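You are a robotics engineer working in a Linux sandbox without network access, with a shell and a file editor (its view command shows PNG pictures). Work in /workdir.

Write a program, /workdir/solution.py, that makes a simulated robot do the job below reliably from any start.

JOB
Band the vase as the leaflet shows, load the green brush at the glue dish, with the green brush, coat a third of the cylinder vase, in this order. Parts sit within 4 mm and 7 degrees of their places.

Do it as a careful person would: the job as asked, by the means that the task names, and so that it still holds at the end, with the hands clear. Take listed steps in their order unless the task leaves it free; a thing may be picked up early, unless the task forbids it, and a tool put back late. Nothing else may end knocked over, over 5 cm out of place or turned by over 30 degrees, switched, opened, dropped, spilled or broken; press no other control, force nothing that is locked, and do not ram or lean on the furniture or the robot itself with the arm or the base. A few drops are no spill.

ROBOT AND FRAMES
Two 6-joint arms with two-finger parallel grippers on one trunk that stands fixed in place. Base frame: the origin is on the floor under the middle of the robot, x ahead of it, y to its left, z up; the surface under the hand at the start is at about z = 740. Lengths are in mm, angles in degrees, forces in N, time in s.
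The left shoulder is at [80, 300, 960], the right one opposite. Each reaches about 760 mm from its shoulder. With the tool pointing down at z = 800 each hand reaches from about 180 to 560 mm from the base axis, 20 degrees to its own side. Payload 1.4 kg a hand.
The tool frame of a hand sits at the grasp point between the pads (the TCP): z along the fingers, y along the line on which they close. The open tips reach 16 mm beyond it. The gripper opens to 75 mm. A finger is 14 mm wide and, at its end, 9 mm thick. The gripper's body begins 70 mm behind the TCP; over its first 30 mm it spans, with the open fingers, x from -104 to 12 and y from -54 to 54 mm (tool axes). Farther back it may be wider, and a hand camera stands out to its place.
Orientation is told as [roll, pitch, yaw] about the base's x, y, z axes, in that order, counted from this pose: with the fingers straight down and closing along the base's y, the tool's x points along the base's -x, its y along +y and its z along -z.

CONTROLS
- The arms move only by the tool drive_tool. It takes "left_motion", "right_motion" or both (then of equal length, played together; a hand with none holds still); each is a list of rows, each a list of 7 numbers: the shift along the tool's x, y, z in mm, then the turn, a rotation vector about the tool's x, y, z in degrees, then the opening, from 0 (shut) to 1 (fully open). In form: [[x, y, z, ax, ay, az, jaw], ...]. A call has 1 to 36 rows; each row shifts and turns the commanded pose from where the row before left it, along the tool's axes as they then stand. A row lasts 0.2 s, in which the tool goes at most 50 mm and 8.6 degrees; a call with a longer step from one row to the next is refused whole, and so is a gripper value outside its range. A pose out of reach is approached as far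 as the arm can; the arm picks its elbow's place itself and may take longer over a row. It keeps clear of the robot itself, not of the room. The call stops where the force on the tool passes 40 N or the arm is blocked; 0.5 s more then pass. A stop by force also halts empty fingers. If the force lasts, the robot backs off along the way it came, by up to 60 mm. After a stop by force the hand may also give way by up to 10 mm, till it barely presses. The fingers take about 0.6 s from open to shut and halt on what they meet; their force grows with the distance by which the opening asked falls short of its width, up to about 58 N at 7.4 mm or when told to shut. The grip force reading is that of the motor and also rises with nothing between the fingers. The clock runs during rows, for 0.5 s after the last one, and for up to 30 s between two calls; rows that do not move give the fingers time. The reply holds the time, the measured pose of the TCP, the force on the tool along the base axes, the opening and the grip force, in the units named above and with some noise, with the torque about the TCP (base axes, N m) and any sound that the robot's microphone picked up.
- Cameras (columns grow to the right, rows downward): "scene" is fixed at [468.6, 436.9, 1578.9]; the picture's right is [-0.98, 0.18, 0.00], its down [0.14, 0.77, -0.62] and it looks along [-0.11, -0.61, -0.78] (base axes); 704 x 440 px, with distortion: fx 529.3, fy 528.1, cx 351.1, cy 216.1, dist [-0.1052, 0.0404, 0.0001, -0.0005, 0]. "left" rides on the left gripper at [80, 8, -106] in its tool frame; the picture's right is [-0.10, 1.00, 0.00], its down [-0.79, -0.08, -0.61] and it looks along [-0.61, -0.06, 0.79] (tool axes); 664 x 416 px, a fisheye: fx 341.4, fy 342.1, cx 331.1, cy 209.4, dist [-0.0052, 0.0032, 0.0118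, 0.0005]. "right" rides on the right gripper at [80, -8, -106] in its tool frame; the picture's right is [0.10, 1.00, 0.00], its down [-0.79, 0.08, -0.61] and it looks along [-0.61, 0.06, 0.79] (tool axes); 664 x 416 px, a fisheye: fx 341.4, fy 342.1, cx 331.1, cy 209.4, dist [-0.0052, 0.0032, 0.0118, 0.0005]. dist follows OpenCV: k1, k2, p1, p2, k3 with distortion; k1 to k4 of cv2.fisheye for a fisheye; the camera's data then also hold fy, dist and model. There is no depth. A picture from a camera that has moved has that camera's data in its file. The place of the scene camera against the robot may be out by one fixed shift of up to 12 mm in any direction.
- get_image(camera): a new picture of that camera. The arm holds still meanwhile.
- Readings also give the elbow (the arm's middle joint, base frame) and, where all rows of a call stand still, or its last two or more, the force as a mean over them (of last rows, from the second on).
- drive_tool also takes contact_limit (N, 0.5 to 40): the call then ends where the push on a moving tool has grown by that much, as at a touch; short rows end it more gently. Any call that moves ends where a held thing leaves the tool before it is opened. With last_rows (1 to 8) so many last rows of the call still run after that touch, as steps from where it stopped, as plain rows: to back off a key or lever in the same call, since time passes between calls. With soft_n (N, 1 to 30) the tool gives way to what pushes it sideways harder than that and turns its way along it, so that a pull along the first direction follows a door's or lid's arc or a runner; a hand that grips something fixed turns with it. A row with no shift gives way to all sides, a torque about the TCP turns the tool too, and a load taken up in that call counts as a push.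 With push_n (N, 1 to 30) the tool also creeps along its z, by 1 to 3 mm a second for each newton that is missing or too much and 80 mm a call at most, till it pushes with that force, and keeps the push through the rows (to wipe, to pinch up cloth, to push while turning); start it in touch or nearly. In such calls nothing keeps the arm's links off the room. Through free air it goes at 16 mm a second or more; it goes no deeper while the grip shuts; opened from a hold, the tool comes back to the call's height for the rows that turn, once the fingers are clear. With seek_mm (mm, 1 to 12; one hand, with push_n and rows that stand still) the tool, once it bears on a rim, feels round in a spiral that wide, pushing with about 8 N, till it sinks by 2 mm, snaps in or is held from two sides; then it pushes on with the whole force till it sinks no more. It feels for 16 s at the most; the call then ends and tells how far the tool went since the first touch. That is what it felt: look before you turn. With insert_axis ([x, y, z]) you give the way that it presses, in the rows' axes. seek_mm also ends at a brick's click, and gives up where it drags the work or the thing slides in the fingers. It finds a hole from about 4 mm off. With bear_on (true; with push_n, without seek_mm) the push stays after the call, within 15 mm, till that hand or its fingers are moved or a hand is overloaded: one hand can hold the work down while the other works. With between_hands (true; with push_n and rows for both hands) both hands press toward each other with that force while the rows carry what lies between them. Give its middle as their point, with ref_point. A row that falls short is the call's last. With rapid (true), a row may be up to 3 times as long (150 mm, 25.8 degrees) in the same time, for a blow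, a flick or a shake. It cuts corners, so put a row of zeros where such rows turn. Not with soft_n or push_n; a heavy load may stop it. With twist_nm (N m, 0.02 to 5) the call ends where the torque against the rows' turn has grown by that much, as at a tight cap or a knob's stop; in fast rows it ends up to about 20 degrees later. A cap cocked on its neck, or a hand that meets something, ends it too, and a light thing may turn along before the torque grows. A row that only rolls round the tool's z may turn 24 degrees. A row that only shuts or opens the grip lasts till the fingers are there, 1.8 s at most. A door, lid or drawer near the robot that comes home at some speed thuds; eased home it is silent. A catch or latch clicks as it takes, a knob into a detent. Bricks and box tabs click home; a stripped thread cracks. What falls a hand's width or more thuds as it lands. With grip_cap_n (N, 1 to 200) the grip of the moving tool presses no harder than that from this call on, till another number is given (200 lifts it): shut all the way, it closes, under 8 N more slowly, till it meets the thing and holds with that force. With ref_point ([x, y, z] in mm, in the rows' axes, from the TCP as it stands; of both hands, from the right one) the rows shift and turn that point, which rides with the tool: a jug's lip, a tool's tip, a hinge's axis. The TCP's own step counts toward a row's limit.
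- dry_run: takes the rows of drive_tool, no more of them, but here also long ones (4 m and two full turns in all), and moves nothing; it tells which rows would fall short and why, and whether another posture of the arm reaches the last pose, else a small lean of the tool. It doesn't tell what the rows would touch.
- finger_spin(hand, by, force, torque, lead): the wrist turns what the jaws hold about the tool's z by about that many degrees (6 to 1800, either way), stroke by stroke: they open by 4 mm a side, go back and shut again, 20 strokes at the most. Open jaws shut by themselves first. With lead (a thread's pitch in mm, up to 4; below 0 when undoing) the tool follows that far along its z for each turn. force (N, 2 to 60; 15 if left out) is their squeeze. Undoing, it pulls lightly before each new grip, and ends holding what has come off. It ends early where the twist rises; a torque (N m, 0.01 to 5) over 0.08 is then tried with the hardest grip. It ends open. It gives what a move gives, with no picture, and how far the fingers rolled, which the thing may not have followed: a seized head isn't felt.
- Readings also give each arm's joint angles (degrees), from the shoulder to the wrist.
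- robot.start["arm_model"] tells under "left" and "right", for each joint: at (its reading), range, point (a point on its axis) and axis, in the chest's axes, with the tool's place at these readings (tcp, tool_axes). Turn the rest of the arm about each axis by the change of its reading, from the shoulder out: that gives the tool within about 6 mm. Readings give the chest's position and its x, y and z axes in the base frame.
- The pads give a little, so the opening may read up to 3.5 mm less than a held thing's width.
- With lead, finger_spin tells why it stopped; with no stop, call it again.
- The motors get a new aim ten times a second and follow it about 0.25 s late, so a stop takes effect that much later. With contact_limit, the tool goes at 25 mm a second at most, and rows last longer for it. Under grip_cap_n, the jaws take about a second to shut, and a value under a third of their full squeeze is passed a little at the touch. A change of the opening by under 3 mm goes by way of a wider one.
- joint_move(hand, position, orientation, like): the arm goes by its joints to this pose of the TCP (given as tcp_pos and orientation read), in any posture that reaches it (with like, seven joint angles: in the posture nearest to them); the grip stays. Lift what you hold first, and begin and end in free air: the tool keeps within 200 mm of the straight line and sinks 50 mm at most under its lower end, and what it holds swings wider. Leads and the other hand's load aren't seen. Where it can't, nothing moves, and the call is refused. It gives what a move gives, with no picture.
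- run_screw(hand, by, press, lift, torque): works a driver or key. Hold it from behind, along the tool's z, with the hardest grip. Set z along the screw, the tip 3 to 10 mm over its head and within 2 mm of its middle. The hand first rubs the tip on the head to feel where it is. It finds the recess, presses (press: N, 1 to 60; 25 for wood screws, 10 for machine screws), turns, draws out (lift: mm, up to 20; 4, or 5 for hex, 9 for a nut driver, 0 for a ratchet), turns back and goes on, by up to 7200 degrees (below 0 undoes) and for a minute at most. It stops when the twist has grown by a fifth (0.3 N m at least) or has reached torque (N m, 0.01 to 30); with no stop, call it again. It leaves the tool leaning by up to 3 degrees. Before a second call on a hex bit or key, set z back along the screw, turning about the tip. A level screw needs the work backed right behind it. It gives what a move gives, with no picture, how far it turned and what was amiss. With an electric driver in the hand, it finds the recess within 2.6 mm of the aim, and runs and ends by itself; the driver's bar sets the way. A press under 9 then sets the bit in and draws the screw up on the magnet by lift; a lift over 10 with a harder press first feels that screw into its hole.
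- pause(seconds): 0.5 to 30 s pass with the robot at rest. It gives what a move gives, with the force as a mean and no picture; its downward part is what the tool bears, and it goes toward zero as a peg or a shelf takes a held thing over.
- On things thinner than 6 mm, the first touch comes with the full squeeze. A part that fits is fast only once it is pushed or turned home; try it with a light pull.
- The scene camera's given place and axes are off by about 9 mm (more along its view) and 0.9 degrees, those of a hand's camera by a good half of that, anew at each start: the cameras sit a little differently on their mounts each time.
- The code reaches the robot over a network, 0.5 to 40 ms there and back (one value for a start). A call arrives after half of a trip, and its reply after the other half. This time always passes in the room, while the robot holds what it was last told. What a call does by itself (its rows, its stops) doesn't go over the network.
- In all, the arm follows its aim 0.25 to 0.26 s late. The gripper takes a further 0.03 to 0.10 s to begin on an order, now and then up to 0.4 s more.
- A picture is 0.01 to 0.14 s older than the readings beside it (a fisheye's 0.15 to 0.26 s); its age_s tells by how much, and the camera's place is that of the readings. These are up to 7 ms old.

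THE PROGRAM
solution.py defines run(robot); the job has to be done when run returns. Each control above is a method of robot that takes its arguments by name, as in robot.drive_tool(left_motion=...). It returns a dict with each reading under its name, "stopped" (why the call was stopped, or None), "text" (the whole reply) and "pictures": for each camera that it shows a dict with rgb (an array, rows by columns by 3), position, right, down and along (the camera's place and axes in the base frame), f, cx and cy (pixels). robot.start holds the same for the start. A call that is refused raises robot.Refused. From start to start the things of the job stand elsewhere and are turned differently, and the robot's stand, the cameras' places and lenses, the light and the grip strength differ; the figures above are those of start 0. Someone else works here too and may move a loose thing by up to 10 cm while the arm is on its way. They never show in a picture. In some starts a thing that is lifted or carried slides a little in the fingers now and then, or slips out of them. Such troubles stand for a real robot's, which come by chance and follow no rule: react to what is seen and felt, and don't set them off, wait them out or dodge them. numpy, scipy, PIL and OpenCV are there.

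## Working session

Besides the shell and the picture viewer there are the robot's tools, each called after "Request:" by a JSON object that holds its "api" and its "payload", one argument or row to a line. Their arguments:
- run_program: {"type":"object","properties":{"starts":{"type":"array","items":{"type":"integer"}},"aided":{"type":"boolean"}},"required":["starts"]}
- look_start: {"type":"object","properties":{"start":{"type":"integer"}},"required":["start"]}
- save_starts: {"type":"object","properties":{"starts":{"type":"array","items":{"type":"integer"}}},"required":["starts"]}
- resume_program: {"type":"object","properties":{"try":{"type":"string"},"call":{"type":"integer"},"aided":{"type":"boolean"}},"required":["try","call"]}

Start 0 reads:
time_s: 0.0
left_tcp_pos: [397.3, 300.6, 883.0]
left_orientation: [-0.5, -0.2, -0.3]
left_wrist_force: [-0.5, -0.1, 0.6]
left_torque: [-0.01, 0.01, -0.01]
left_opening: 74.7
left_finger_force: 0.0
left_joint angles: [-0.3, 26.7, 0.0, 93.7, 59.4, 89.5, -0.6]
left_elbow: [200.7, 299.3, 1196.6]
right_tcp_pos: [396.9, -299.2, 883.1]
right_orientation: [0.7, 0.0, 0.3]
right_wrist_force: [-0.1, -0.4, -0.5]
right_torque: [0.01, 0.02, 0.0]
right_opening: 75.0
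right_finger_force: 0.1
right_joint angles: [-0.2, 26.8, 0.0, 93.6, 59.6, 89.3, -0.5]
right_elbow: [199.2, -299.9, 1195.0]
chest position: [-0.1, 0.1, 960.0]
chest axes: [[1.0, 0.0, 0.0], [0.0, 1.0, 0.0], [0.0, 0.0, 1.0]]
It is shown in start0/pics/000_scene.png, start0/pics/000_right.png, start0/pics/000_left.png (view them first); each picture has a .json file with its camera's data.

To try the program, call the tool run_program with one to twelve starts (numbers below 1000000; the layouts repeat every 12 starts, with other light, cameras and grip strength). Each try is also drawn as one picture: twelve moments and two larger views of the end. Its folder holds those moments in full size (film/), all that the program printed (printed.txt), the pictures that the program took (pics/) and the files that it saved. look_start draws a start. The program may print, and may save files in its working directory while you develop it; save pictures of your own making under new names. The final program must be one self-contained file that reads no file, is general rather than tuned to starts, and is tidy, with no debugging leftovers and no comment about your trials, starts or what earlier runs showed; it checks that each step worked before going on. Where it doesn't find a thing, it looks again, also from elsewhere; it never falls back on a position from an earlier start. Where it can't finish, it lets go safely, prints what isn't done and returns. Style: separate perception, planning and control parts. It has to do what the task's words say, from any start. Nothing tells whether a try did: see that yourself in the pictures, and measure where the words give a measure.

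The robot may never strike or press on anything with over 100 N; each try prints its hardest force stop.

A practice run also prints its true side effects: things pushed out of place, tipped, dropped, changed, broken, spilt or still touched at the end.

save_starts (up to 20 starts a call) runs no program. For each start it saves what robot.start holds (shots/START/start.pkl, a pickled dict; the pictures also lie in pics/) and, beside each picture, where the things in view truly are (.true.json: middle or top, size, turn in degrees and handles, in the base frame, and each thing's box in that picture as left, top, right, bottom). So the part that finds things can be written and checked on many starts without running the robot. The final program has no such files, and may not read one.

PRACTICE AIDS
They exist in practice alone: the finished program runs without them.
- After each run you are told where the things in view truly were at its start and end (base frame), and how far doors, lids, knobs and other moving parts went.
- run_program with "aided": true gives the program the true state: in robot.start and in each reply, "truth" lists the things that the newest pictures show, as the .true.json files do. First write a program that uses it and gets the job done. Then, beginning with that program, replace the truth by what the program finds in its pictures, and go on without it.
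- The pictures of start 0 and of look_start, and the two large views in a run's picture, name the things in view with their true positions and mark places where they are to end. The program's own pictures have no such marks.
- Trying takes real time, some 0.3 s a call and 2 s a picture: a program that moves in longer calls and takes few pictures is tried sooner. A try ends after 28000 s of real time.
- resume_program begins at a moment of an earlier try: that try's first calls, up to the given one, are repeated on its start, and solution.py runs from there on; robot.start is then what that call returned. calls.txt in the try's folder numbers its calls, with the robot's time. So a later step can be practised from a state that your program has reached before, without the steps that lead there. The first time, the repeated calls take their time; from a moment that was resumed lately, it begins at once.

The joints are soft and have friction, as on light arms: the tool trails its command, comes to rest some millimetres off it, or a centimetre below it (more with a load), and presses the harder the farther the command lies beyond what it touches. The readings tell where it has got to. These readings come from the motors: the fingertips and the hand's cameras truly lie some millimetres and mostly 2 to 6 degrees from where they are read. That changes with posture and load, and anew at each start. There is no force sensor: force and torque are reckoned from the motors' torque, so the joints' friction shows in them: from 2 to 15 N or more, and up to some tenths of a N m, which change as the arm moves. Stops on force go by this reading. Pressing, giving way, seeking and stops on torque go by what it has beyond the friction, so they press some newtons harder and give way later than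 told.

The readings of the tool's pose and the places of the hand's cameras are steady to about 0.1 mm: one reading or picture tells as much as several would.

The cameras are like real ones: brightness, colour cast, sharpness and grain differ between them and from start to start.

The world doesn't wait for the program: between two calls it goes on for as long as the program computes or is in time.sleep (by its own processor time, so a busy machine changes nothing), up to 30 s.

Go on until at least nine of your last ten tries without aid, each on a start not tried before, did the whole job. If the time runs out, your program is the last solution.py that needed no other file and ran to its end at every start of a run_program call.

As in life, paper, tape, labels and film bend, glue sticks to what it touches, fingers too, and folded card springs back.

```bash
cd /workdir; ls -laR . | head -60; nproc; free -g; python3 -c "import cv2, numpy, scipy; print(cv2.__version__, numpy.__version__, scipy.__version__)"
```

```text
.:
total 16
drwxr-xr-x  4 agent agent 4096 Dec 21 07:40 .
drwxr-xr-x 22 root  root  4096 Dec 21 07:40 ..
drwxr-xr-x  2 agent agent 4096 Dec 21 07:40 pics
drwxr-xr-x  3 agent agent 4096 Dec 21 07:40 start0

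./pics:
total 8
drwxr-xr-x 2 agent agent 4096 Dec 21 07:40 .
drwxr-xr-x 4 agent agent 4096 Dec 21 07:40 ..

./start0:
total 12
drwxr-xr-x 3 agent agent 4096 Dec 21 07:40 .
drwxr-xr-x 4 agent agent 4096 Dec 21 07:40 ..
drwxr-xr-x 2 agent agent 4096 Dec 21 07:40 pics

./start0/pics:
total 1064
drwxr-xr-x 2 agent agent   4096 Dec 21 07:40 .
drwxr-xr-x 3 agent agent   4096 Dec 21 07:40 ..
-rw-r--r-- 1 agent agent    272 Jan  1  1970 000_left.json
-rw-r--r-- 1 agent agent 323748 Jan  1  1970 000_left.png
-rw-r--r-- 1 agent agent    269 Jan  1  1970 000_right.json
-rw-r--r-- 1 agent agent 350980 Jan  1  1970 000_right.png
-rw-r--r-- 1 agent agent    275 Jan  1  1970 000_scene.json
-rw-r--r-- 1 agent agent 388607 Jan  1  1970 000_scene.png
2
               total        used        free      shared  buff/cache   available
Mem:               3           0           3           0           0           3
Swap:              0           0           0
4.12.0 2.3.5 1.16.1
```

View /workdir/start0/pics/000_scene.png

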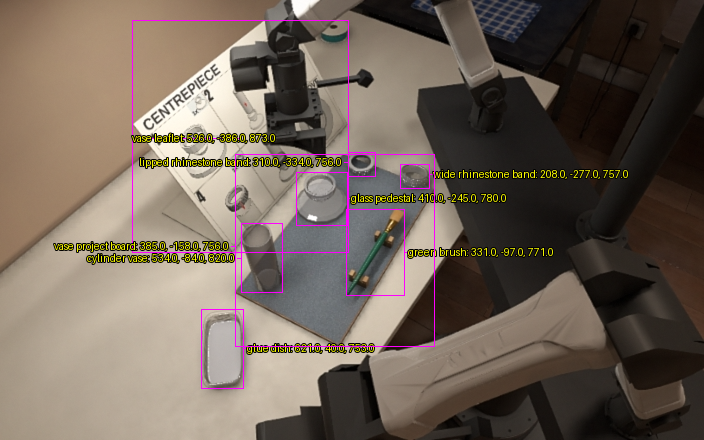

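View /workdir/start0/pics/000_right.png

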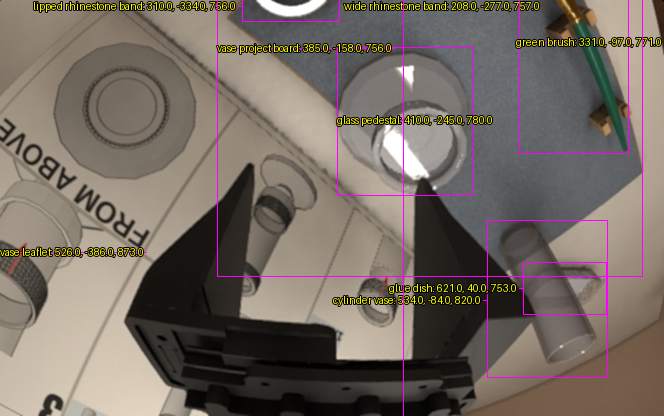

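View /workdir/start0/pics/000_left.png

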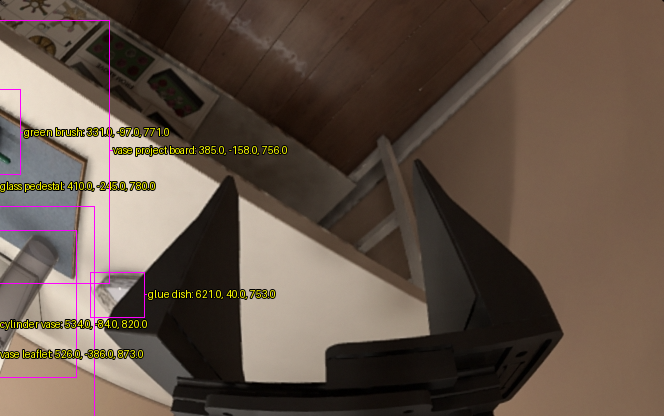

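Request:
{"api": "save_starts", "payload": {
  "starts": [0,1,2,3,4,5,6,7,8,9,10,11]
}}

```text
shots/0: start.pkl, pics/000_scene.true.json, pics/000_right.true.json, pics/000_left.true.json
shots/1: start.pkl, pics/000_scene.true.json, pics/000_right.true.json, pics/000_left.true.json
shots/2: start.pkl, pics/000_scene.true.json, pics/000_right.true.json, pics/000_left.true.json
shots/3: start.pkl, pics/000_scene.true.json, pics/000_right.true.json, pics/000_left.true.json
shots/4: start.pkl, pics/000_scene.true.json, pics/000_right.true.json, pics/000_left.true.json
shots/5: start.pkl, pics/000_scene.true.json, pics/000_right.true.json, pics/000_left.true.json
shots/6: start.pkl, pics/000_scene.true.json, pics/000_right.true.json, pics/000_left.true.json
shots/7: start.pkl, pics/000_scene.true.json, pics/000_right.true.json, pics/000_left.true.json
shots/8: start.pkl, pics/000_scene.true.json, pics/000_right.true.json, pics/000_left.true.json
shots/9: start.pkl, pics/000_scene.true.json, pics/000_right.true.json, pics/000_left.true.json
shots/10: start.pkl, pics/000_scene.true.json, pics/000_right.true.json, pics/000_left.true.json
shots/11: start.pkl, pics/000_scene.true.json, pics/000_right.true.json, pics/000_left.true.json
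```

```bash
cd /workdir; cat start0/pics/*.json; ls -R . | head -80
```

```text
{"position": [317.3, 309.4, 990.3], "right": [0.1041, 0.9945, -0.0085], "down": [0.7839, -0.0768, 0.6161], "along": [0.6121, -0.0708, -0.7876], "f": 341.4, "cx": 331.1, "cy": 209.4, "fy": 342.1, "dist": [-0.0052, 0.0032, 0.0118, 0.0005], "model": "fisheye", "age_s": 0.25}{"position": [317.7, -308.6, 989.6], "right": [-0.1026, 0.9946, 0.0121], "down": [0.7867, 0.0737, 0.613], "along": [0.6088, 0.0725, -0.79], "f": 341.4, "cx": 331.1, "cy": 209.4, "fy": 342.1, "dist": [-0.0052, 0.0032, 0.0118, 0.0005], "model": "fisheye", "age_s": 0.185}{"position": [468.6, 436.9, 1578.9], "right": [-0.9843, 0.1766, 0.0], "down": [0.1382, 0.7703, -0.6226], "along": [-0.1099, -0.6128, -0.7826], "f": 529.3, "cx": 351.1, "cy": 216.1, "fy": 528.1, "dist": [-0.1052, 0.0404, 0.0001, -0.0005, 0], "model": "radial", "age_s": 0.034}.:
pics
shots
start0

./pics:

./shots:
0
1
10
11
2
3
4
5
6
7
8
9

./shots/0:
pics
start.pkl

./shots/0/pics:
000_left.json
000_left.png
000_left.true.json
000_right.json
000_right.png
000_right.true.json
000_scene.json
000_scene.png
000_scene.true.json

./shots/1:
pics
start.pkl

./shots/1/pics:
000_left.json
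000_left.png
000_left.true.json
000_right.json
000_right.png
000_right.true.json
000_scene.json
000_scene.png
000_scene.true.json

./shots/10:
pics
start.pkl

./shots/10/pics:
000_left.json
000_left.png
000_left.true.json
000_right.json
000_right.png
000_right.true.json
000_scene.json
000_scene.png
000_scene.true.json

./shots/11:
pics
start.pkl

./shots/11/pics:
000_left.json
000_left.png
000_left.true.json
000_right.json
000_right.png
000_right.true.json
000_scene.json
000_scene.png
000_scene.true.json
```

```bash
cd /workdir; cat shots/0/pics/000_scene.true.json; echo; python3 -c "
import pickle
s=pickle.load(open('shots/0/start.pkl','rb'))
for k,v in s.items():
    if k=='pictures':
        for c,p in v.items(): print(c,{a:(b if a!='rgb' else b.shape) for a,b in p.items()})
    else: print(k,':',v)
"
```

```text
{"time_s": 0.0, "things": [{"name": "glass pedestal", "centre": [410.0, -245.0, 780.0], "size": [104.0, 104.0, 64.0], "yaw": 48.0, "tilt": 0, "foot_top_z": [748.0, 812.0], "box": [296, 172, 347, 225]}, {"name": "cylinder vase", "centre": [534.0, -84.0, 820.0], "size": [50.0, 50.0, 145.0], "yaw": -95.0, "tilt": 0, "foot_top_z": [748.0, 893.0], "box": [241, 223, 282, 292]}, {"name": "wide rhinestone band", "centre": [208.0, -277.0, 757.0], "size": [58.0, 58.0, 20.0], "yaw": -142.0, "tilt": 15, "foot_top_z": [738.0, 776.0], "box": [400, 164, 429, 188]}, {"name": "lipped rhinestone band", "centre": [310.0, -334.0, 756.0], "size": [58.0, 58.0, 16.0], "yaw": -101.0, "tilt": 0, "foot_top_z": [748.0, 764.0], "box": [348, 152, 375, 176]}, {"name": "green brush", "centre": [331.0, -97.0, 771.0], "size": [212.0, 21.0, 12.0], "yaw": -130.0, "tilt": 1, "foot_top_z": [764.0, 779.0], "box": [346, 209, 404, 295]}, {"name": "glue dish", "centre": [621.0, 40.0, 753.0], "size":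 [64.0, 128.0, 26.0], "yaw": -3.0, "tilt": 0, "foot_top_z": [740.0, 766.0], "box": [201, 309, 243, 388]}, {"name": "vase leaflet", "centre": [526.0, -386.0, 873.0], "size": [420.0, 193.0, 265.0], "yaw": -132.0, "tilt": 0, "foot_top_z": [740.0, 1005.0], "box": [132, 20, 348, 252]}, {"name": "vase project board", "centre": [385.0, -158.0, 756.0], "size": [400.0, 220.0, 32.0], "yaw": -130.0, "tilt": 0, "foot_top_z": [740.0, 772.0], "box": [235, 154, 434, 346]}]}
stopped : None
text : time_s: 0.0
left_tcp_pos: [397.3, 300.6, 883.0]
left_orientation: [-0.5, -0.2, -0.3]
left_wrist_force: [-0.5, -0.1, 0.6]
left_torque: [-0.01, 0.01, -0.01]
left_opening: 74.7
left_finger_force: 0.0
left_joint angles: [-0.3, 26.7, 0.0, 93.7, 59.4, 89.5, -0.6]
left_elbow: [200.7, 299.3, 1196.6]
right_tcp_pos: [396.9, -299.2, 883.1]
right_orientation: [0.7, 0.0, 0.3]
right_wrist_force: [-0.1, -0.4, -0.5]
right_torque: [0.01, 0.02, 0.0]
right_opening: 75.0
right_finger_force: 0.1
right_joint angles: [-0.2, 26.8, 0.0, 93.6, 59.6, 89.3, -0.5]
right_elbow: [199.2, -299.9, 1195.0]
chest position: [-0.1, 0.1, 960.0]
chest axes: [[1.0, 0.0, 0.0], [0.0, 1.0, 0.0], [0.0, 0.0, 1.0]]
time_s : 0.0
left_tcp_pos : [397.3, 300.6, 883.0]
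left_orientation : [-0.5, -0.2, -0.3]
left_wrist_force : [-0.5, -0.1, 0.6]
left_torque : [-0.01, 0.01, -0.01]
left_opening : 74.7
left_finger_force : 0.0
left_joint angles : [-0.3, 26.7, 0.0, 93.7, 59.4, 89.5, -0.6]
left_elbow : [200.7, 299.3, 1196.6]
right_tcp_pos : [396.9, -299.2, 883.1]
right_orientation : [0.7, 0.0, 0.3]
right_wrist_force : [-0.1, -0.4, -0.5]
right_torque : [0.01, 0.02, 0.0]
right_opening : 75.0
right_finger_force : 0.1
right_joint angles : [-0.2, 26.8, 0.0, 93.6, 59.6, 89.3, -0.5]
right_elbow : [199.2, -299.9, 1195.0]
chest position : [-0.1, 0.1, 960.0]
chest axes : [[1.0, 0.0, 0.0], [0.0, 1.0, 0.0], [0.0, 0.0, 1.0]]
scene {'position': array([ 468.6,  436.9, 1578.9]), 'right': array([-0.9843,  0.1766,  0.    ]), 'down': array([ 0.1382,  0.7703, -0.6226]), 'along': array([-0.1099, -0.6128, -0.7826]), 'f': 529.3, 'cx': 351.1, 'cy': 216.1, 'fy': 528.1, 'dist': array([-1.052e-01,  4.040e-02,  1.000e-04, -5.000e-04,  0.000e+00]), 'model': 'radial', 'age_s': 0.034, 'rgb': (440, 704, 3)}
right {'position': array([ 317.7, -308.6,  989.6]), 'right': array([-0.1026,  0.9946,  0.0121]), 'down': array([0.7867, 0.0737, 0.613 ]), 'along': array([ 0.6088,  0.0725, -0.79  ]), 'f': 341.4, 'cx': 331.1, 'cy': 209.4, 'fy': 342.1, 'dist': array([-0.0052,  0.0032,  0.0118,  0.0005]), 'model': 'fisheye', 'age_s': 0.185, 'rgb': (416, 664, 3)}
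left {'position': array([317.3, 309.4, 990.3]), 'right': array([ 0.1041,  0.9945, -0.0085]), 'down': array([ 0.7839, -0.0768,  0.6161]), 'along': array([ 0.6121, -0.0708, -0.7876]), 'f': 341.4, 'cx': 331.1, 'cy': 209.4, 'fy': 342.1, 'dist': array([-0.0052,  0.0032,  0.0118,  0.0005]), 'model': 'fisheye', 'age_s': 0.25, 'rgb': (416, 664, 3)}
arm_model : {'left': {'at': [-0.29, 26.7, 0.0, 93.68, 59.38, 89.48, -0.62], 'range': [[-148.0, 173.0], [-88.0, 118.0], [0.0, 0.0], [2.0, 175.0], [-88.0, 88.0], [2.0, 178.0], [-118.0, 118.0]], 'point': [[60.0, 300.0, -40.9], [80.0, 300.1, 0.0], [80.0, 300.1, 0.0], [198.6, 300.7, 235.9], [440.3, 301.9, 163.7], [480.1, 302.1, 89.9], [440.8, 301.6, 54.4]], 'axis': [[0.0, 0.0, -1.0], [-0.005, 1.0, 0.0], [0.0, 0.0, 0.0], [-0.005, 1.0, 0.0], [-0.005, 1.0, 0.0], [1.0, 0.005, 0.0041], [-0.0042, 0.0091, 1.0]], 'slides': [False, False, False, False, False, False, False], 'tcp': [397.3, 300.6, -76.8], 'tool_axes': [[-1.0, 0.0058, -0.0042], [0.0059, 0.9999, -0.009], [0.0042, -0.0091, -1.0]]}, 'right': {'at': [-0.16, 26.82, 0.0, 93.56, 59.6, 89.29, -0.48], 'range': [[-148.0, 173.0], [-88.0, 118.0], [0.0, 0.0], [2.0, 175.0], [-88.0, 88.0], [2.0, 178.0], [-118.0, 118.0]], 'point': [[60.0, -300.0, -40.9], [80.0, -300.0, 0.0], [80.0, -300.0, 0.0], [199.1, -300.4, 235.6], [440.8, -301.0, 163.5], [480.3, -301.2, 89.5], [440.8, -300.6, 54.2]], 'axis': [[0.0, 0.0, 1.0], [0.0028, 1.0, 0.0], [0.0, 0.0, 0.0], [0.0028, 1.0, 0.0], [0.0028, 1.0, 0.0], [-1.0, 0.0028, -0.0003], [0.0003, 0.0123, -0.9999]], 'slides': [False, False, False, False, False, False, False], 'tcp': [396.9, -299.3, -76.9], 'tool_axes': [[-1.0, -0.0055, -0.0004], [-0.0055, 0.9999, 0.0123], [0.0003, 0.0123, -0.9999]]}}
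```

```bash
cd /workdir; mkdir -p viz; python3 -c "
import cv2, numpy as np
for g in range(3):
    ims=[cv2.imread(f'shots/{i}/pics/000_scene.png') for i in range(4*g,4*g+4)]
    print([i.shape for i in ims])
    ims=[cv2.resize(i,(880,550),interpolation=cv2.INTER_CUBIC) for i in ims]
    cv2.imwrite(f'viz/sc{g}.png',np.vstack([np.hstack(ims[:2]),np.hstack(ims[2:])]))
"
```

```text
[(440, 704, 3), (440, 704, 3), (440, 704, 3), (440, 704, 3)]
[(440, 704, 3), (440, 704, 3), (440, 704, 3), (440, 704, 3)]
[(440, 704, 3), (440, 704, 3), (440, 704, 3), (440, 704, 3)]
```

View /workdir/viz/sc0.png

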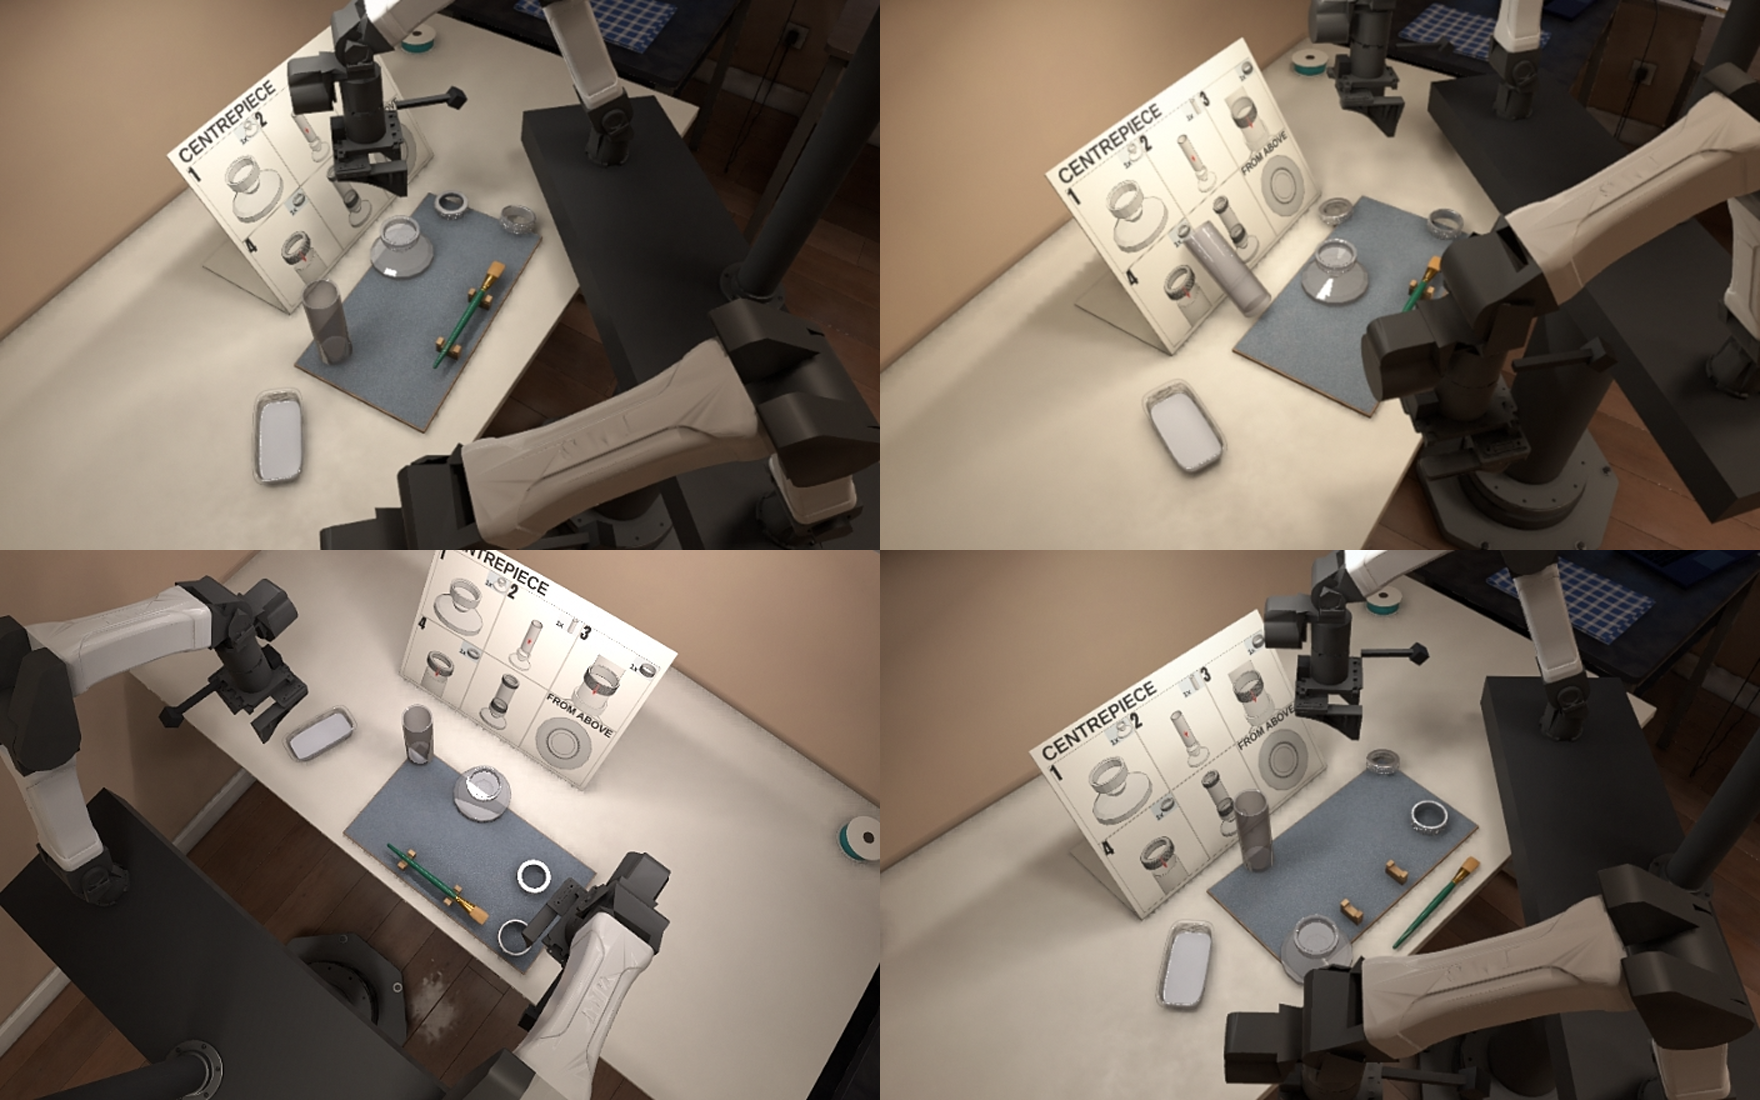

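View /workdir/viz/sc1.png

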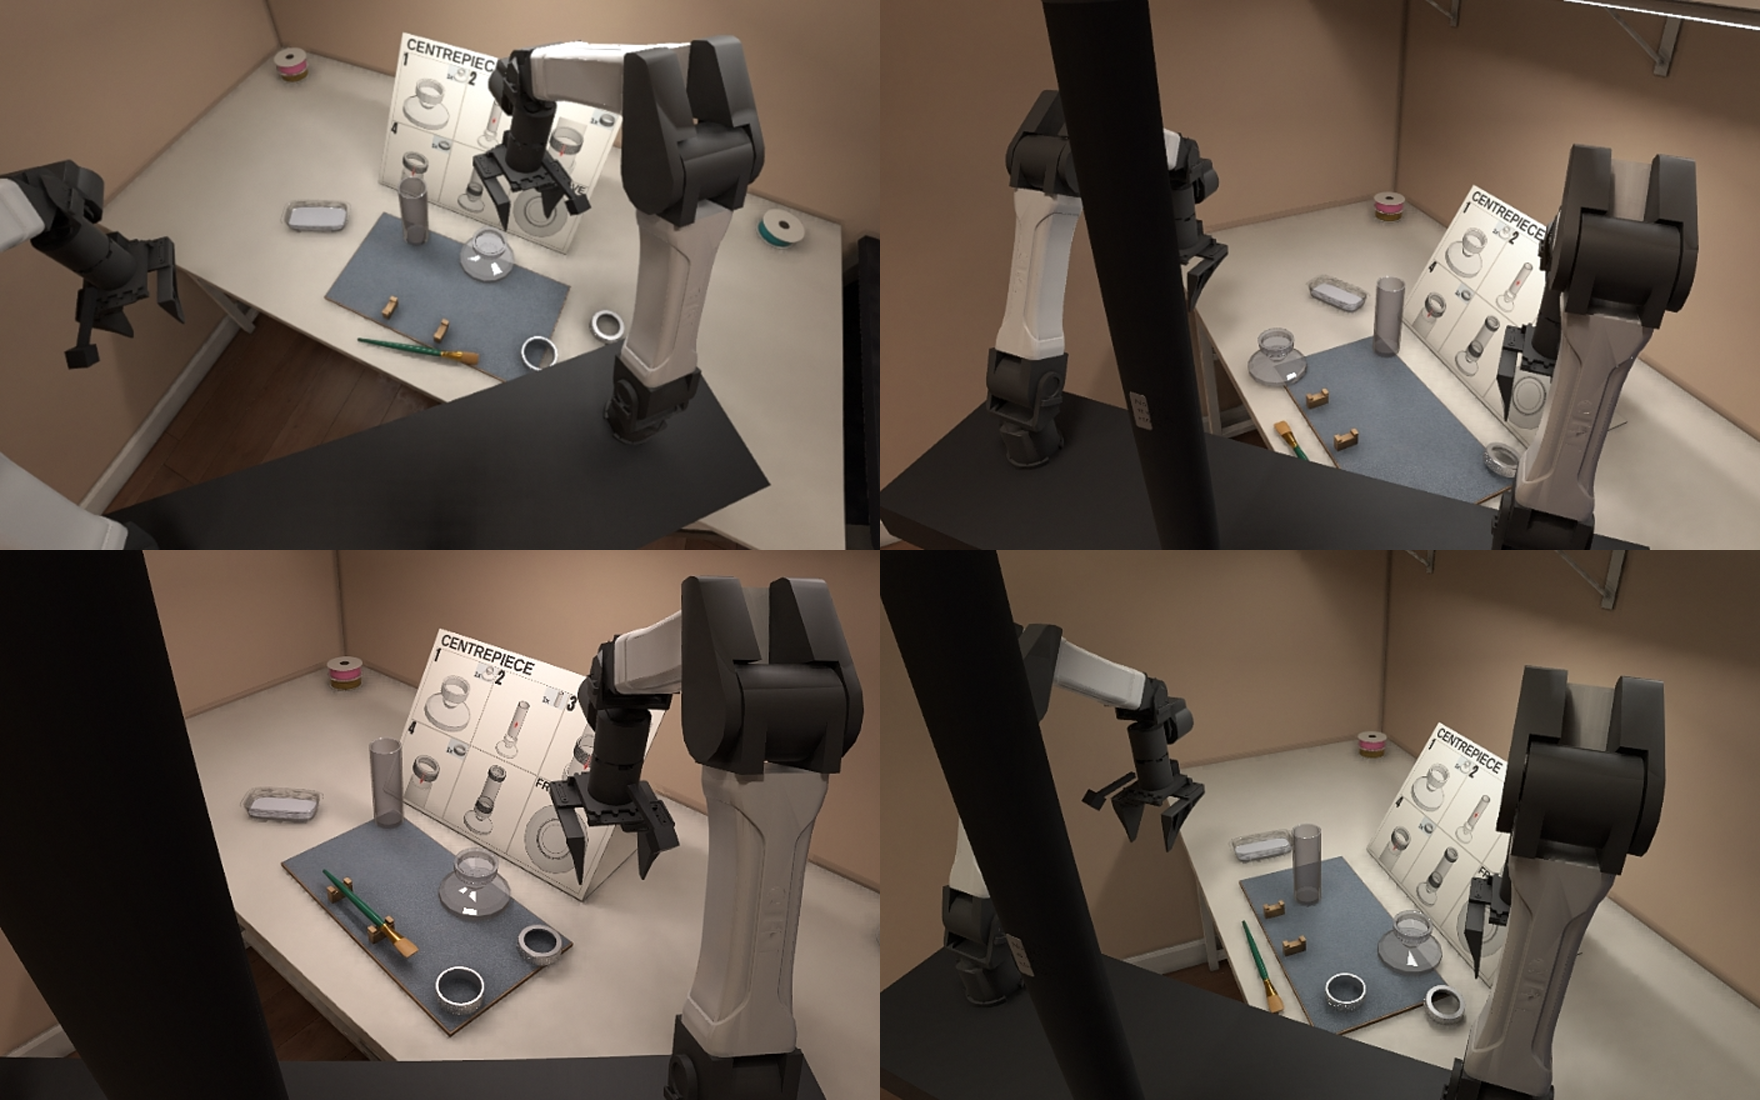

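View /workdir/viz/sc2.png

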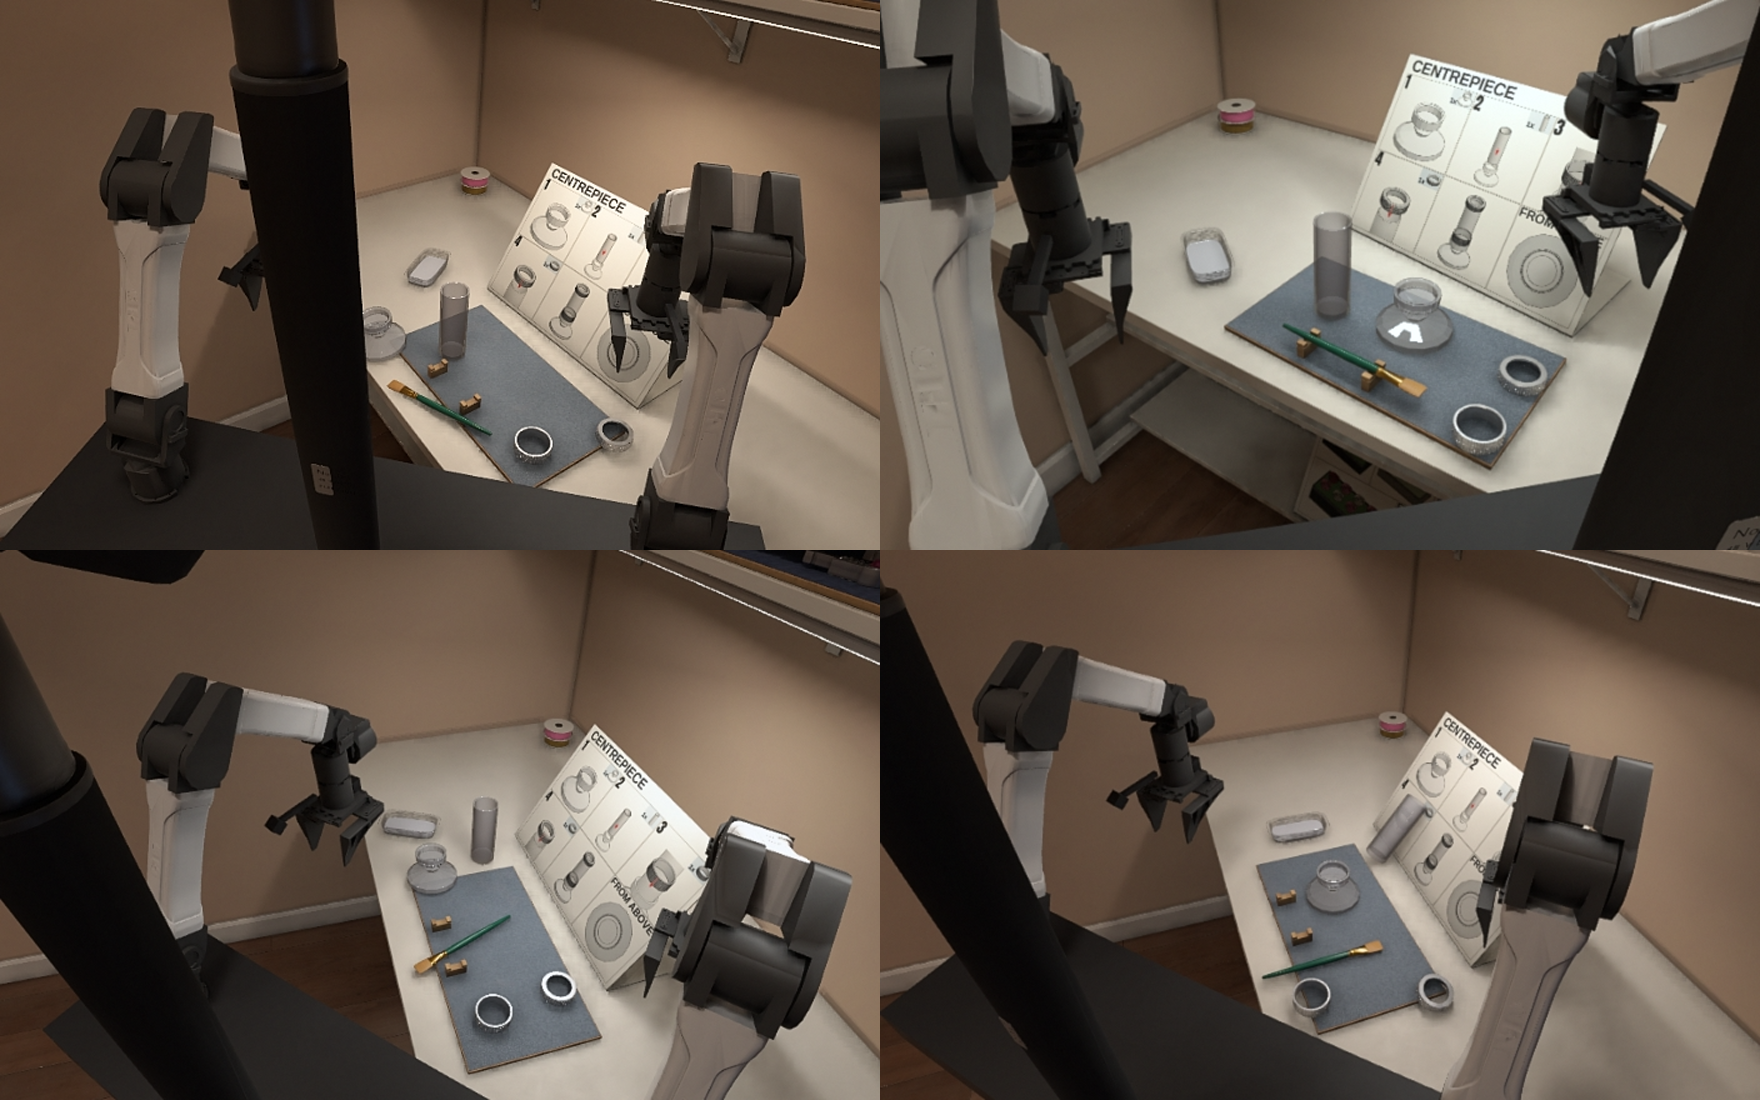

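```bash
cd /workdir; python3 -c "
import json,pickle
for i in range(12):
    s=pickle.load(open(f'shots/{i}/start.pkl','rb'))
    print('---',i, s['left_tcp_pos'], s['right_tcp_pos'], s['pictures']['scene']['position'], s['chest position'])
    th={}
    for c in ['scene','left','right']:
        for t in json.load(open(f'shots/{i}/pics/000_{c}.true.json'))['things']: th[t['name']]=t
    for n,t in th.items(): print('  ',n,t['centre'],t['size'],t['yaw'],t['tilt'],t['foot_top_z'])
"
```

```text
--- 0 [397.3, 300.6, 883.0] [396.9, -299.2, 883.1] [ 468.6  436.9 1578.9] [-0.1, 0.1, 960.0]
   glass pedestal [410.0, -245.0, 780.0] [104.0, 104.0, 64.0] 48.0 0 [748.0, 812.0]
   cylinder vase [534.0, -84.0, 820.0] [50.0, 50.0, 145.0] -95.0 0 [748.0, 893.0]
   wide rhinestone band [208.0, -277.0, 757.0] [58.0, 58.0, 20.0] -142.0 15 [738.0, 776.0]
   lipped rhinestone band [310.0, -334.0, 756.0] [58.0, 58.0, 16.0] -101.0 0 [748.0, 764.0]
   green brush [331.0, -97.0, 771.0] [212.0, 21.0, 12.0] -130.0 1 [764.0, 779.0]
   glue dish [621.0, 40.0, 753.0] [64.0, 128.0, 26.0] -3.0 0 [740.0, 766.0]
   vase leaflet [526.0, -386.0, 873.0] [420.0, 193.0, 265.0] -132.0 0 [740.0, 1005.0]
   vase project board [385.0, -158.0, 756.0] [400.0, 220.0, 32.0] -130.0 0 [740.0, 772.0]
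--- 1 [397.3, 298.6, 882.7] [302.4, -301.8, 883.3] [ 661.5  591.3 1500.8] [0.1, 0.1, 960.0]
   glass pedestal [453.0, -74.0, 780.0] [104.0, 104.0, 64.0] -140.0 0 [748.0, 812.0]
   cylinder vase [612.0, -80.0, 809.0] [50.0, 50.0, 145.0] 90.0 43 [732.0, 885.0]
   wide rhinestone band [240.0, -146.0, 758.0] [58.0, 58.0, 20.0] 24.0 0 [748.0, 768.0]
   lipped rhinestone band [406.0, -231.0, 753.0] [58.0, 58.0, 16.0] 117.0 11 [739.0, 768.0]
   green brush [362.0, 16.0, 771.0] [212.0, 21.0, 12.0] -135.0 1 [764.0, 779.0]
   glue dish [709.0, 131.0, 753.0] [64.0, 128.0, 26.0] 20.0 0 [740.0, 766.0]
   vase project board [410.0, -49.0, 756.0] [400.0, 220.0, 32.0] -135.0 0 [740.0, 772.0]
   vase leaflet [630.0, -213.0, 873.0] [420.0, 193.0, 265.0] -135.0 0 [740.0, 1005.0]
--- 2 [396.9, 304.3, 882.7] [397.2, -301.5, 882.9] [ 276.8 -189.6 1676.9] [0.0, 0.1, 959.9]
   glass pedestal [579.0, -48.0, 780.0] [104.0, 104.0, 64.0] 80.0 0 [748.0, 812.0]
   cylinder vase [571.0, 90.0, 820.0] [50.0, 50.0, 145.0] 145.0 0 [748.0, 893.0]
   wide rhinestone band [411.0, -247.0, 758.0] [58.0, 58.0, 20.0] 159.0 0 [748.0, 768.0]
   lipped rhinestone band [513.0, -210.0, 756.0] [58.0, 58.0, 16.0] -154.0 0 [748.0, 764.0]
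   green brush [400.0, -85.0, 771.0] [212.0, 21.0, 12.0] -89.0 1 [764.0, 779.0]
   glue dish [482.0, 258.0, 753.0] [64.0, 128.0, 26.0] -109.0 0 [740.0, 766.0]
   vase project board [480.0, -96.0, 756.0] [400.0, 220.0, 32.0] -89.0 0 [740.0, 772.0]
--- 3 [397.1, 301.1, 883.5] [397.5, -301.3, 882.8] [ 436.   506.4 1644.2] [-0.0, -0.0, 960.1]
   glass pedestal [457.0, 54.0, 780.0] [104.0, 104.0, 64.0] -54.0 0 [748.0, 812.0]
   cylinder vase [552.0, -112.0, 820.0] [50.0, 50.0, 145.0] 50.0 0 [748.0, 893.0]
   wide rhinestone band [276.0, -191.0, 758.0] [58.0, 58.0, 20.0] -135.0 0 [748.0, 768.0]
   lipped rhinestone band [344.0, -322.0, 754.0] [58.0, 58.0, 16.0] 37.0 13 [737.0, 771.0]
   green brush [277.0, -37.0, 746.0] [212.0, 21.0, 12.0] -132.0 0 [740.0, 752.0]
   glue dish [641.0, 76.0, 753.0] [64.0, 128.0, 26.0] 177.0 0 [740.0, 766.0]
   vase project board [410.0, -120.0, 756.0] [400.0, 220.0, 32.0] -135.0 0 [740.0, 772.0]
   vase leaflet [653.0, -225.0, 873.0] [420.0, 193.0, 265.0] -132.0 0 [740.0, 1005.0]
--- 4 [397.2, 297.4, 885.1] [396.8, -298.5, 883.3] [  29.4  -24.5 1468.3] [0.1, 0.0, 960.0]
   glass pedestal [416.0, -247.0, 780.0] [104.0, 104.0, 64.0] 151.0 0 [748.0, 812.0]
   cylinder vase [511.0, -137.0, 820.0] [50.0, 50.0, 145.0] -149.0 0 [748.0, 893.0]
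   wide rhinestone band [208.0, -256.0, 758.0] [58.0, 58.0, 20.0] -100.0 0 [748.0, 768.0]
   lipped rhinestone band [217.0, -397.0, 748.0] [58.0, 58.0, 16.0] 138.0 0 [740.0, 756.0]
   green brush [287.0, -67.0, 750.0] [212.0, 21.0, 12.0] -120.0 48 [731.0, 769.0]
   glue dish [620.0, 40.0, 753.0] [64.0, 128.0, 26.0] 159.0 0 [740.0, 766.0]
   vase leaflet [594.0, -318.0, 873.0] [420.0, 193.0, 265.0] -135.0 0 [740.0, 1005.0]
   vase project board [375.0, -156.0, 756.0] [400.0, 220.0, 32.0] -135.0 0 [740.0, 772.0]
--- 5 [398.0, 297.4, 883.0] [305.2, -303.5, 882.2] [-321.6 -207.7 1435.4] [0.0, 0.0, 959.9]
   glass pedestal [437.0, 123.0, 780.0] [104.0, 104.0, 64.0] -2.0 0 [748.0, 812.0]
   cylinder vase [550.0, -48.0, 820.0] [50.0, 50.0, 145.0] 145.0 0 [748.0, 893.0]
   wide rhinestone band [200.0, -149.0, 758.0] [58.0, 58.0, 20.0] 99.0 0 [748.0, 768.0]
   lipped rhinestone band [341.0, -277.0, 756.0] [58.0, 58.0, 16.0] -115.0 16 [738.0, 774.0]
   green brush [242.0, -8.0, 746.0] [212.0, 21.0, 12.0] 47.0 0 [740.0, 752.0]
   glue dish [693.0, 92.0, 753.0] [64.0, 128.0, 26.0] -19.0 0 [740.0, 766.0]
   vase project board [375.0, -85.0, 756.0] [400.0, 220.0, 32.0] -135.0 0 [740.0, 772.0]
   vase leaflet [584.0, -256.0, 873.0] [420.0, 193.0, 265.0] -137.0 0 [740.0, 1005.0]
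--- 6 [397.3, 300.8, 883.0] [397.2, -297.7, 883.1] [-161.7  -73.4 1381.9] [-0.0, 0.1, 960.1]
   glass pedestal [498.0, -143.0, 780.0] [104.0, 104.0, 64.0] 44.0 0 [748.0, 812.0]
   cylinder vase [679.0, -11.0, 820.0] [50.0, 50.0, 145.0] -92.0 0 [748.0, 893.0]
   wide rhinestone band [320.0, -114.0, 758.0] [58.0, 58.0, 20.0] 10.0 0 [748.0, 768.0]
   lipped rhinestone band [395.0, -222.0, 756.0] [58.0, 58.0, 16.0] 24.0 0 [748.0, 764.0]
   green brush [449.0, 10.0, 771.0] [212.0, 21.0, 12.0] -141.0 1 [764.0, 779.0]
   glue dish [718.0, 174.0, 753.0] [64.0, 128.0, 26.0] 173.0 0 [740.0, 766.0]
   vase project board [490.0, -59.0, 756.0] [400.0, 220.0, 32.0] -141.0 0 [740.0, 772.0]
   vase leaflet [701.0, -213.0, 873.0] [420.0, 193.0, 265.0] -134.0 0 [740.0, 1005.0]
--- 7 [396.9, 304.3, 885.2] [305.5, -299.2, 882.8] [-240.  -262.3 1395.2] [0.1, -0.0, 960.0]
   glass pedestal [437.0, -150.0, 780.0] [104.0, 104.0, 64.0] -127.0 0 [748.0, 812.0]
   cylinder vase [508.0, 60.0, 820.0] [50.0, 50.0, 145.0] 118.0 0 [748.0, 893.0]
   wide rhinestone band [311.0, -85.0, 758.0] [58.0, 58.0, 20.0] -135.0 0 [748.0, 768.0]
   lipped rhinestone band [346.0, -225.0, 753.0] [58.0, 58.0, 16.0] -23.0 10 [739.0, 767.0]
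   green brush [330.0, 69.0, 746.0] [212.0, 21.0, 12.0] -138.0 0 [740.0, 752.0]
   glue dish [626.0, 211.0, 753.0] [64.0, 128.0, 26.0] 42.0 0 [740.0, 766.0]
   vase leaflet [628.0, -203.0, 873.0] [420.0, 193.0, 265.0] -135.0 0 [740.0, 1005.0]
   vase project board [445.0, -14.0, 756.0] [400.0, 220.0, 32.0] -135.0 0 [740.0, 772.0]
   teal ribbon spool [354.0, -714.0, 754.0] [84.0, 84.0, 28.0] -135.0 0 [740.0, 768.0]
--- 8 [397.6, 299.0, 883.0] [393.4, -304.2, 883.4] [-281.3 -125.5 1486.2] [0.0, 0.0, 960.1]
   glass pedestal [498.0, 154.0, 778.0] [104.0, 104.0, 64.0] -48.0 7 [739.0, 816.0]
   cylinder vase [503.0, 11.0, 820.0] [50.0, 50.0, 145.0] -46.0 0 [748.0, 893.0]
   wide rhinestone band [311.0, -156.0, 758.0] [58.0, 58.0, 20.0] -135.0 0 [748.0, 768.0]
   lipped rhinestone band [363.0, -284.0, 756.0] [58.0, 58.0, 16.0] -50.0 0 [748.0, 764.0]
   green brush [362.0, 7.0, 750.0] [212.0, 21.0, 12.0] 65.0 6 [735.0, 765.0]
   glue dish [759.0, 116.0, 753.0] [64.0, 128.0, 26.0] -101.0 0 [740.0, 766.0]
   vase project board [445.0, -85.0, 756.0] [400.0, 220.0, 32.0] -135.0 0 [740.0, 772.0]
   vase leaflet [653.0, -240.0, 873.0] [420.0, 193.0, 265.0] -133.0 0 [740.0, 1005.0]
--- 9 [396.8, 299.1, 889.2] [397.3, -303.2, 883.0] [-170.2  135.8 1344.2] [0.1, 0.2, 959.9]
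   glass pedestal [512.0, -98.0, 780.0] [104.0, 104.0, 64.0] 177.0 0 [748.0, 812.0]
   cylinder vase [573.0, 2.0, 820.0] [50.0, 50.0, 145.0] -138.0 0 [748.0, 893.0]
   wide rhinestone band [317.0, -116.0, 758.0] [58.0, 58.0, 20.0] -41.0 0 [748.0, 768.0]
   lipped rhinestone band [392.0, -202.0, 756.0] [58.0, 58.0, 16.0] -46.0 0 [748.0, 764.0]
   green brush [449.0, 5.0, 771.0] [212.0, 21.0, 12.0] -138.0 1 [764.0, 779.0]
   glue dish [734.0, 169.0, 753.0] [64.0, 128.0, 26.0] -82.0 0 [740.0, 766.0]
   vase project board [493.0, -62.0, 756.0] [400.0, 220.0, 32.0] -138.0 0 [740.0, 772.0]
   vase leaflet [688.0, -264.0, 873.0] [420.0, 193.0, 265.0] -145.0 0 [740.0, 1005.0]
--- 10 [397.5, 302.0, 882.9] [397.1, -303.1, 883.3] [-107.8 -226.1 1531.4] [-0.2, -0.0, 960.0]
   glass pedestal [551.0, 182.0, 779.0] [104.0, 104.0, 64.0] -49.0 8 [740.0, 818.0]
   cylinder vase [661.0, 121.0, 812.0] [50.0, 50.0, 145.0] -134.0 0 [740.0, 885.0]
   wide rhinestone band [327.0, -69.0, 758.0] [58.0, 58.0, 20.0] -139.0 0 [748.0, 768.0]
   lipped rhinestone band [424.0, -141.0, 756.0] [58.0, 58.0, 16.0] 132.0 0 [748.0, 764.0]
   green brush [434.0, 39.0, 754.0] [212.0, 21.0, 12.0] 155.0 0 [748.0, 760.0]
   glue dish [659.0, 305.0, 753.0] [64.0, 128.0, 26.0] 20.0 0 [740.0, 766.0]
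   vase project board [445.0, -14.0, 756.0] [400.0, 220.0, 32.0] -135.0 0 [740.0, 772.0]
   vase leaflet [683.0, -128.0, 873.0] [420.0, 193.0, 265.0] -134.0 0 [740.0, 1005.0]
   teal ribbon spool [354.0, -714.0, 754.0] [84.0, 84.0, 28.0] -135.0 0 [740.0, 768.0]
--- 11 [396.8, 304.6, 882.9] [396.7, -304.1, 882.9] [-133.8 -245.9 1460.5] [-0.1, -0.1, 960.0]
   glass pedestal [499.0, 25.0, 780.0] [104.0, 104.0, 64.0] 136.0 0 [748.0, 812.0]
   cylinder vase [669.0, -38.0, 812.0] [50.0, 50.0, 145.0] -32.0 37 [737.0, 887.0]
   wide rhinestone band [271.0, -45.0, 758.0] [58.0, 58.0, 20.0] -56.0 0 [748.0, 768.0]
   lipped rhinestone band [366.0, -216.0, 754.0] [58.0, 58.0, 16.0] 57.0 13 [739.0, 770.0]
   green brush [346.0, -29.0, 754.0] [212.0, 21.0, 12.0] -45.0 0 [748.0, 760.0]
   glue dish [649.0, 181.0, 753.0] [64.0, 128.0, 26.0] 42.0 0 [740.0, 766.0]
   vase leaflet [665.0, -177.0, 873.0] [420.0, 193.0, 265.0] -135.0 0 [740.0, 1005.0]
   vase project board [445.0, -14.0, 756.0] [400.0, 220.0, 32.0] -135.0 0 [740.0, 772.0]
   teal ribbon spool [354.0, -714.0, 754.0] [84.0, 84.0, 28.0] -135.0 0 [740.0, 768.0]
```

Request:
{"api": "look_start", "payload": {
  "start": 2
}}

```text
time_s: 0.0
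left_tcp_pos: [396.9, 304.3, 882.7]
left_orientation: [0.7, 0.0, -0.3]
left_wrist_force: [-0.5, 0.1, -0.3]
left_torque: [0.01, 0.02, 0.01]
left_opening: 75.1
left_finger_force: 0.0
left_joint angles: [-0.3, 26.9, 0.0, 93.6, 59.5, 90.7, -0.6]
left_elbow: [198.2, 301.5, 1195.3]
right_tcp_pos: [397.2, -301.5, 882.9]
right_orientation: [0.5, -0.1, 0.1]
right_wrist_force: [-0.2, -0.7, -0.1]
right_torque: [0.01, 0.0, -0.02]
right_opening: 74.9
right_finger_force: 0.0
right_joint angles: [-0.4, 26.8, 0.0, 93.6, 59.4, 89.5, -0.5]
right_elbow: [202.2, -301.1, 1195.6]
chest position: [0.0, 0.1, 959.9]
chest axes: [[1.0, 0.0, 0.0], [0.0, 1.0, 0.0], [0.0, 0.0, 1.0]]
pictures: runs/002_start2/pics/000_scene.png, runs/002_start2/pics/000_right.png, runs/002_start2/pics/000_left.png
```

Request:
{"api": "look_start", "payload": {
  "start": 1
}}

```text
time_s: 0.0
left_tcp_pos: [397.3, 298.6, 882.7]
left_orientation: [0.2, -0.1, -1.0]
left_wrist_force: [0.6, -0.2, 0.2]
left_torque: [0.01, 0.0, 0.0]
left_opening: 75.1
left_finger_force: 0.0
left_joint angles: [0.4, 26.8, 0.0, 93.6, 59.4, 90.2, -0.6]
left_elbow: [199.1, 300.5, 1194.7]
right_tcp_pos: [302.4, -301.8, 883.3]
right_orientation: [-0.7, 0.8, 0.9]
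right_wrist_force: [-0.5, 0.0, -1.1]
right_torque: [-0.02, -0.01, -0.02]
right_opening: 74.9
right_finger_force: 0.0
right_joint angles: [0.2, 8.1, 0.0, 118.6, 54.1, 90.7, -0.7]
right_elbow: [116.2, -300.2, 1222.4]
chest position: [0.1, 0.1, 960.0]
chest axes: [[1.0, 0.0, 0.0], [0.0, 1.0, 0.0], [0.0, 0.0, 1.0]]
pictures: runs/003_start1/pics/000_scene.png, runs/003_start1/pics/000_right.png, runs/003_start1/pics/000_left.png
```

```bash
cd /workdir; python3 -c "
import cv2, numpy as np
for g in range(2):
    ims=[cv2.imread(f'shots/{i}/pics/000_right.png') for i in range(6*g,6*g+6)]
    print([i.shape for i in ims])
    cv2.imwrite(f'viz/r{g}.png',np.vstack([np.hstack(ims[:2]),np.hstack(ims[2:4]),np.hstack(ims[4:])]))
"
```

```text
[(416, 664, 3), (416, 664, 3), (416, 664, 3), (416, 664, 3), (416, 664, 3), (416, 664, 3)]
[(416, 664, 3), (416, 664, 3), (416, 664, 3), (416, 664, 3), (416, 664, 3), (416, 664, 3)]
```

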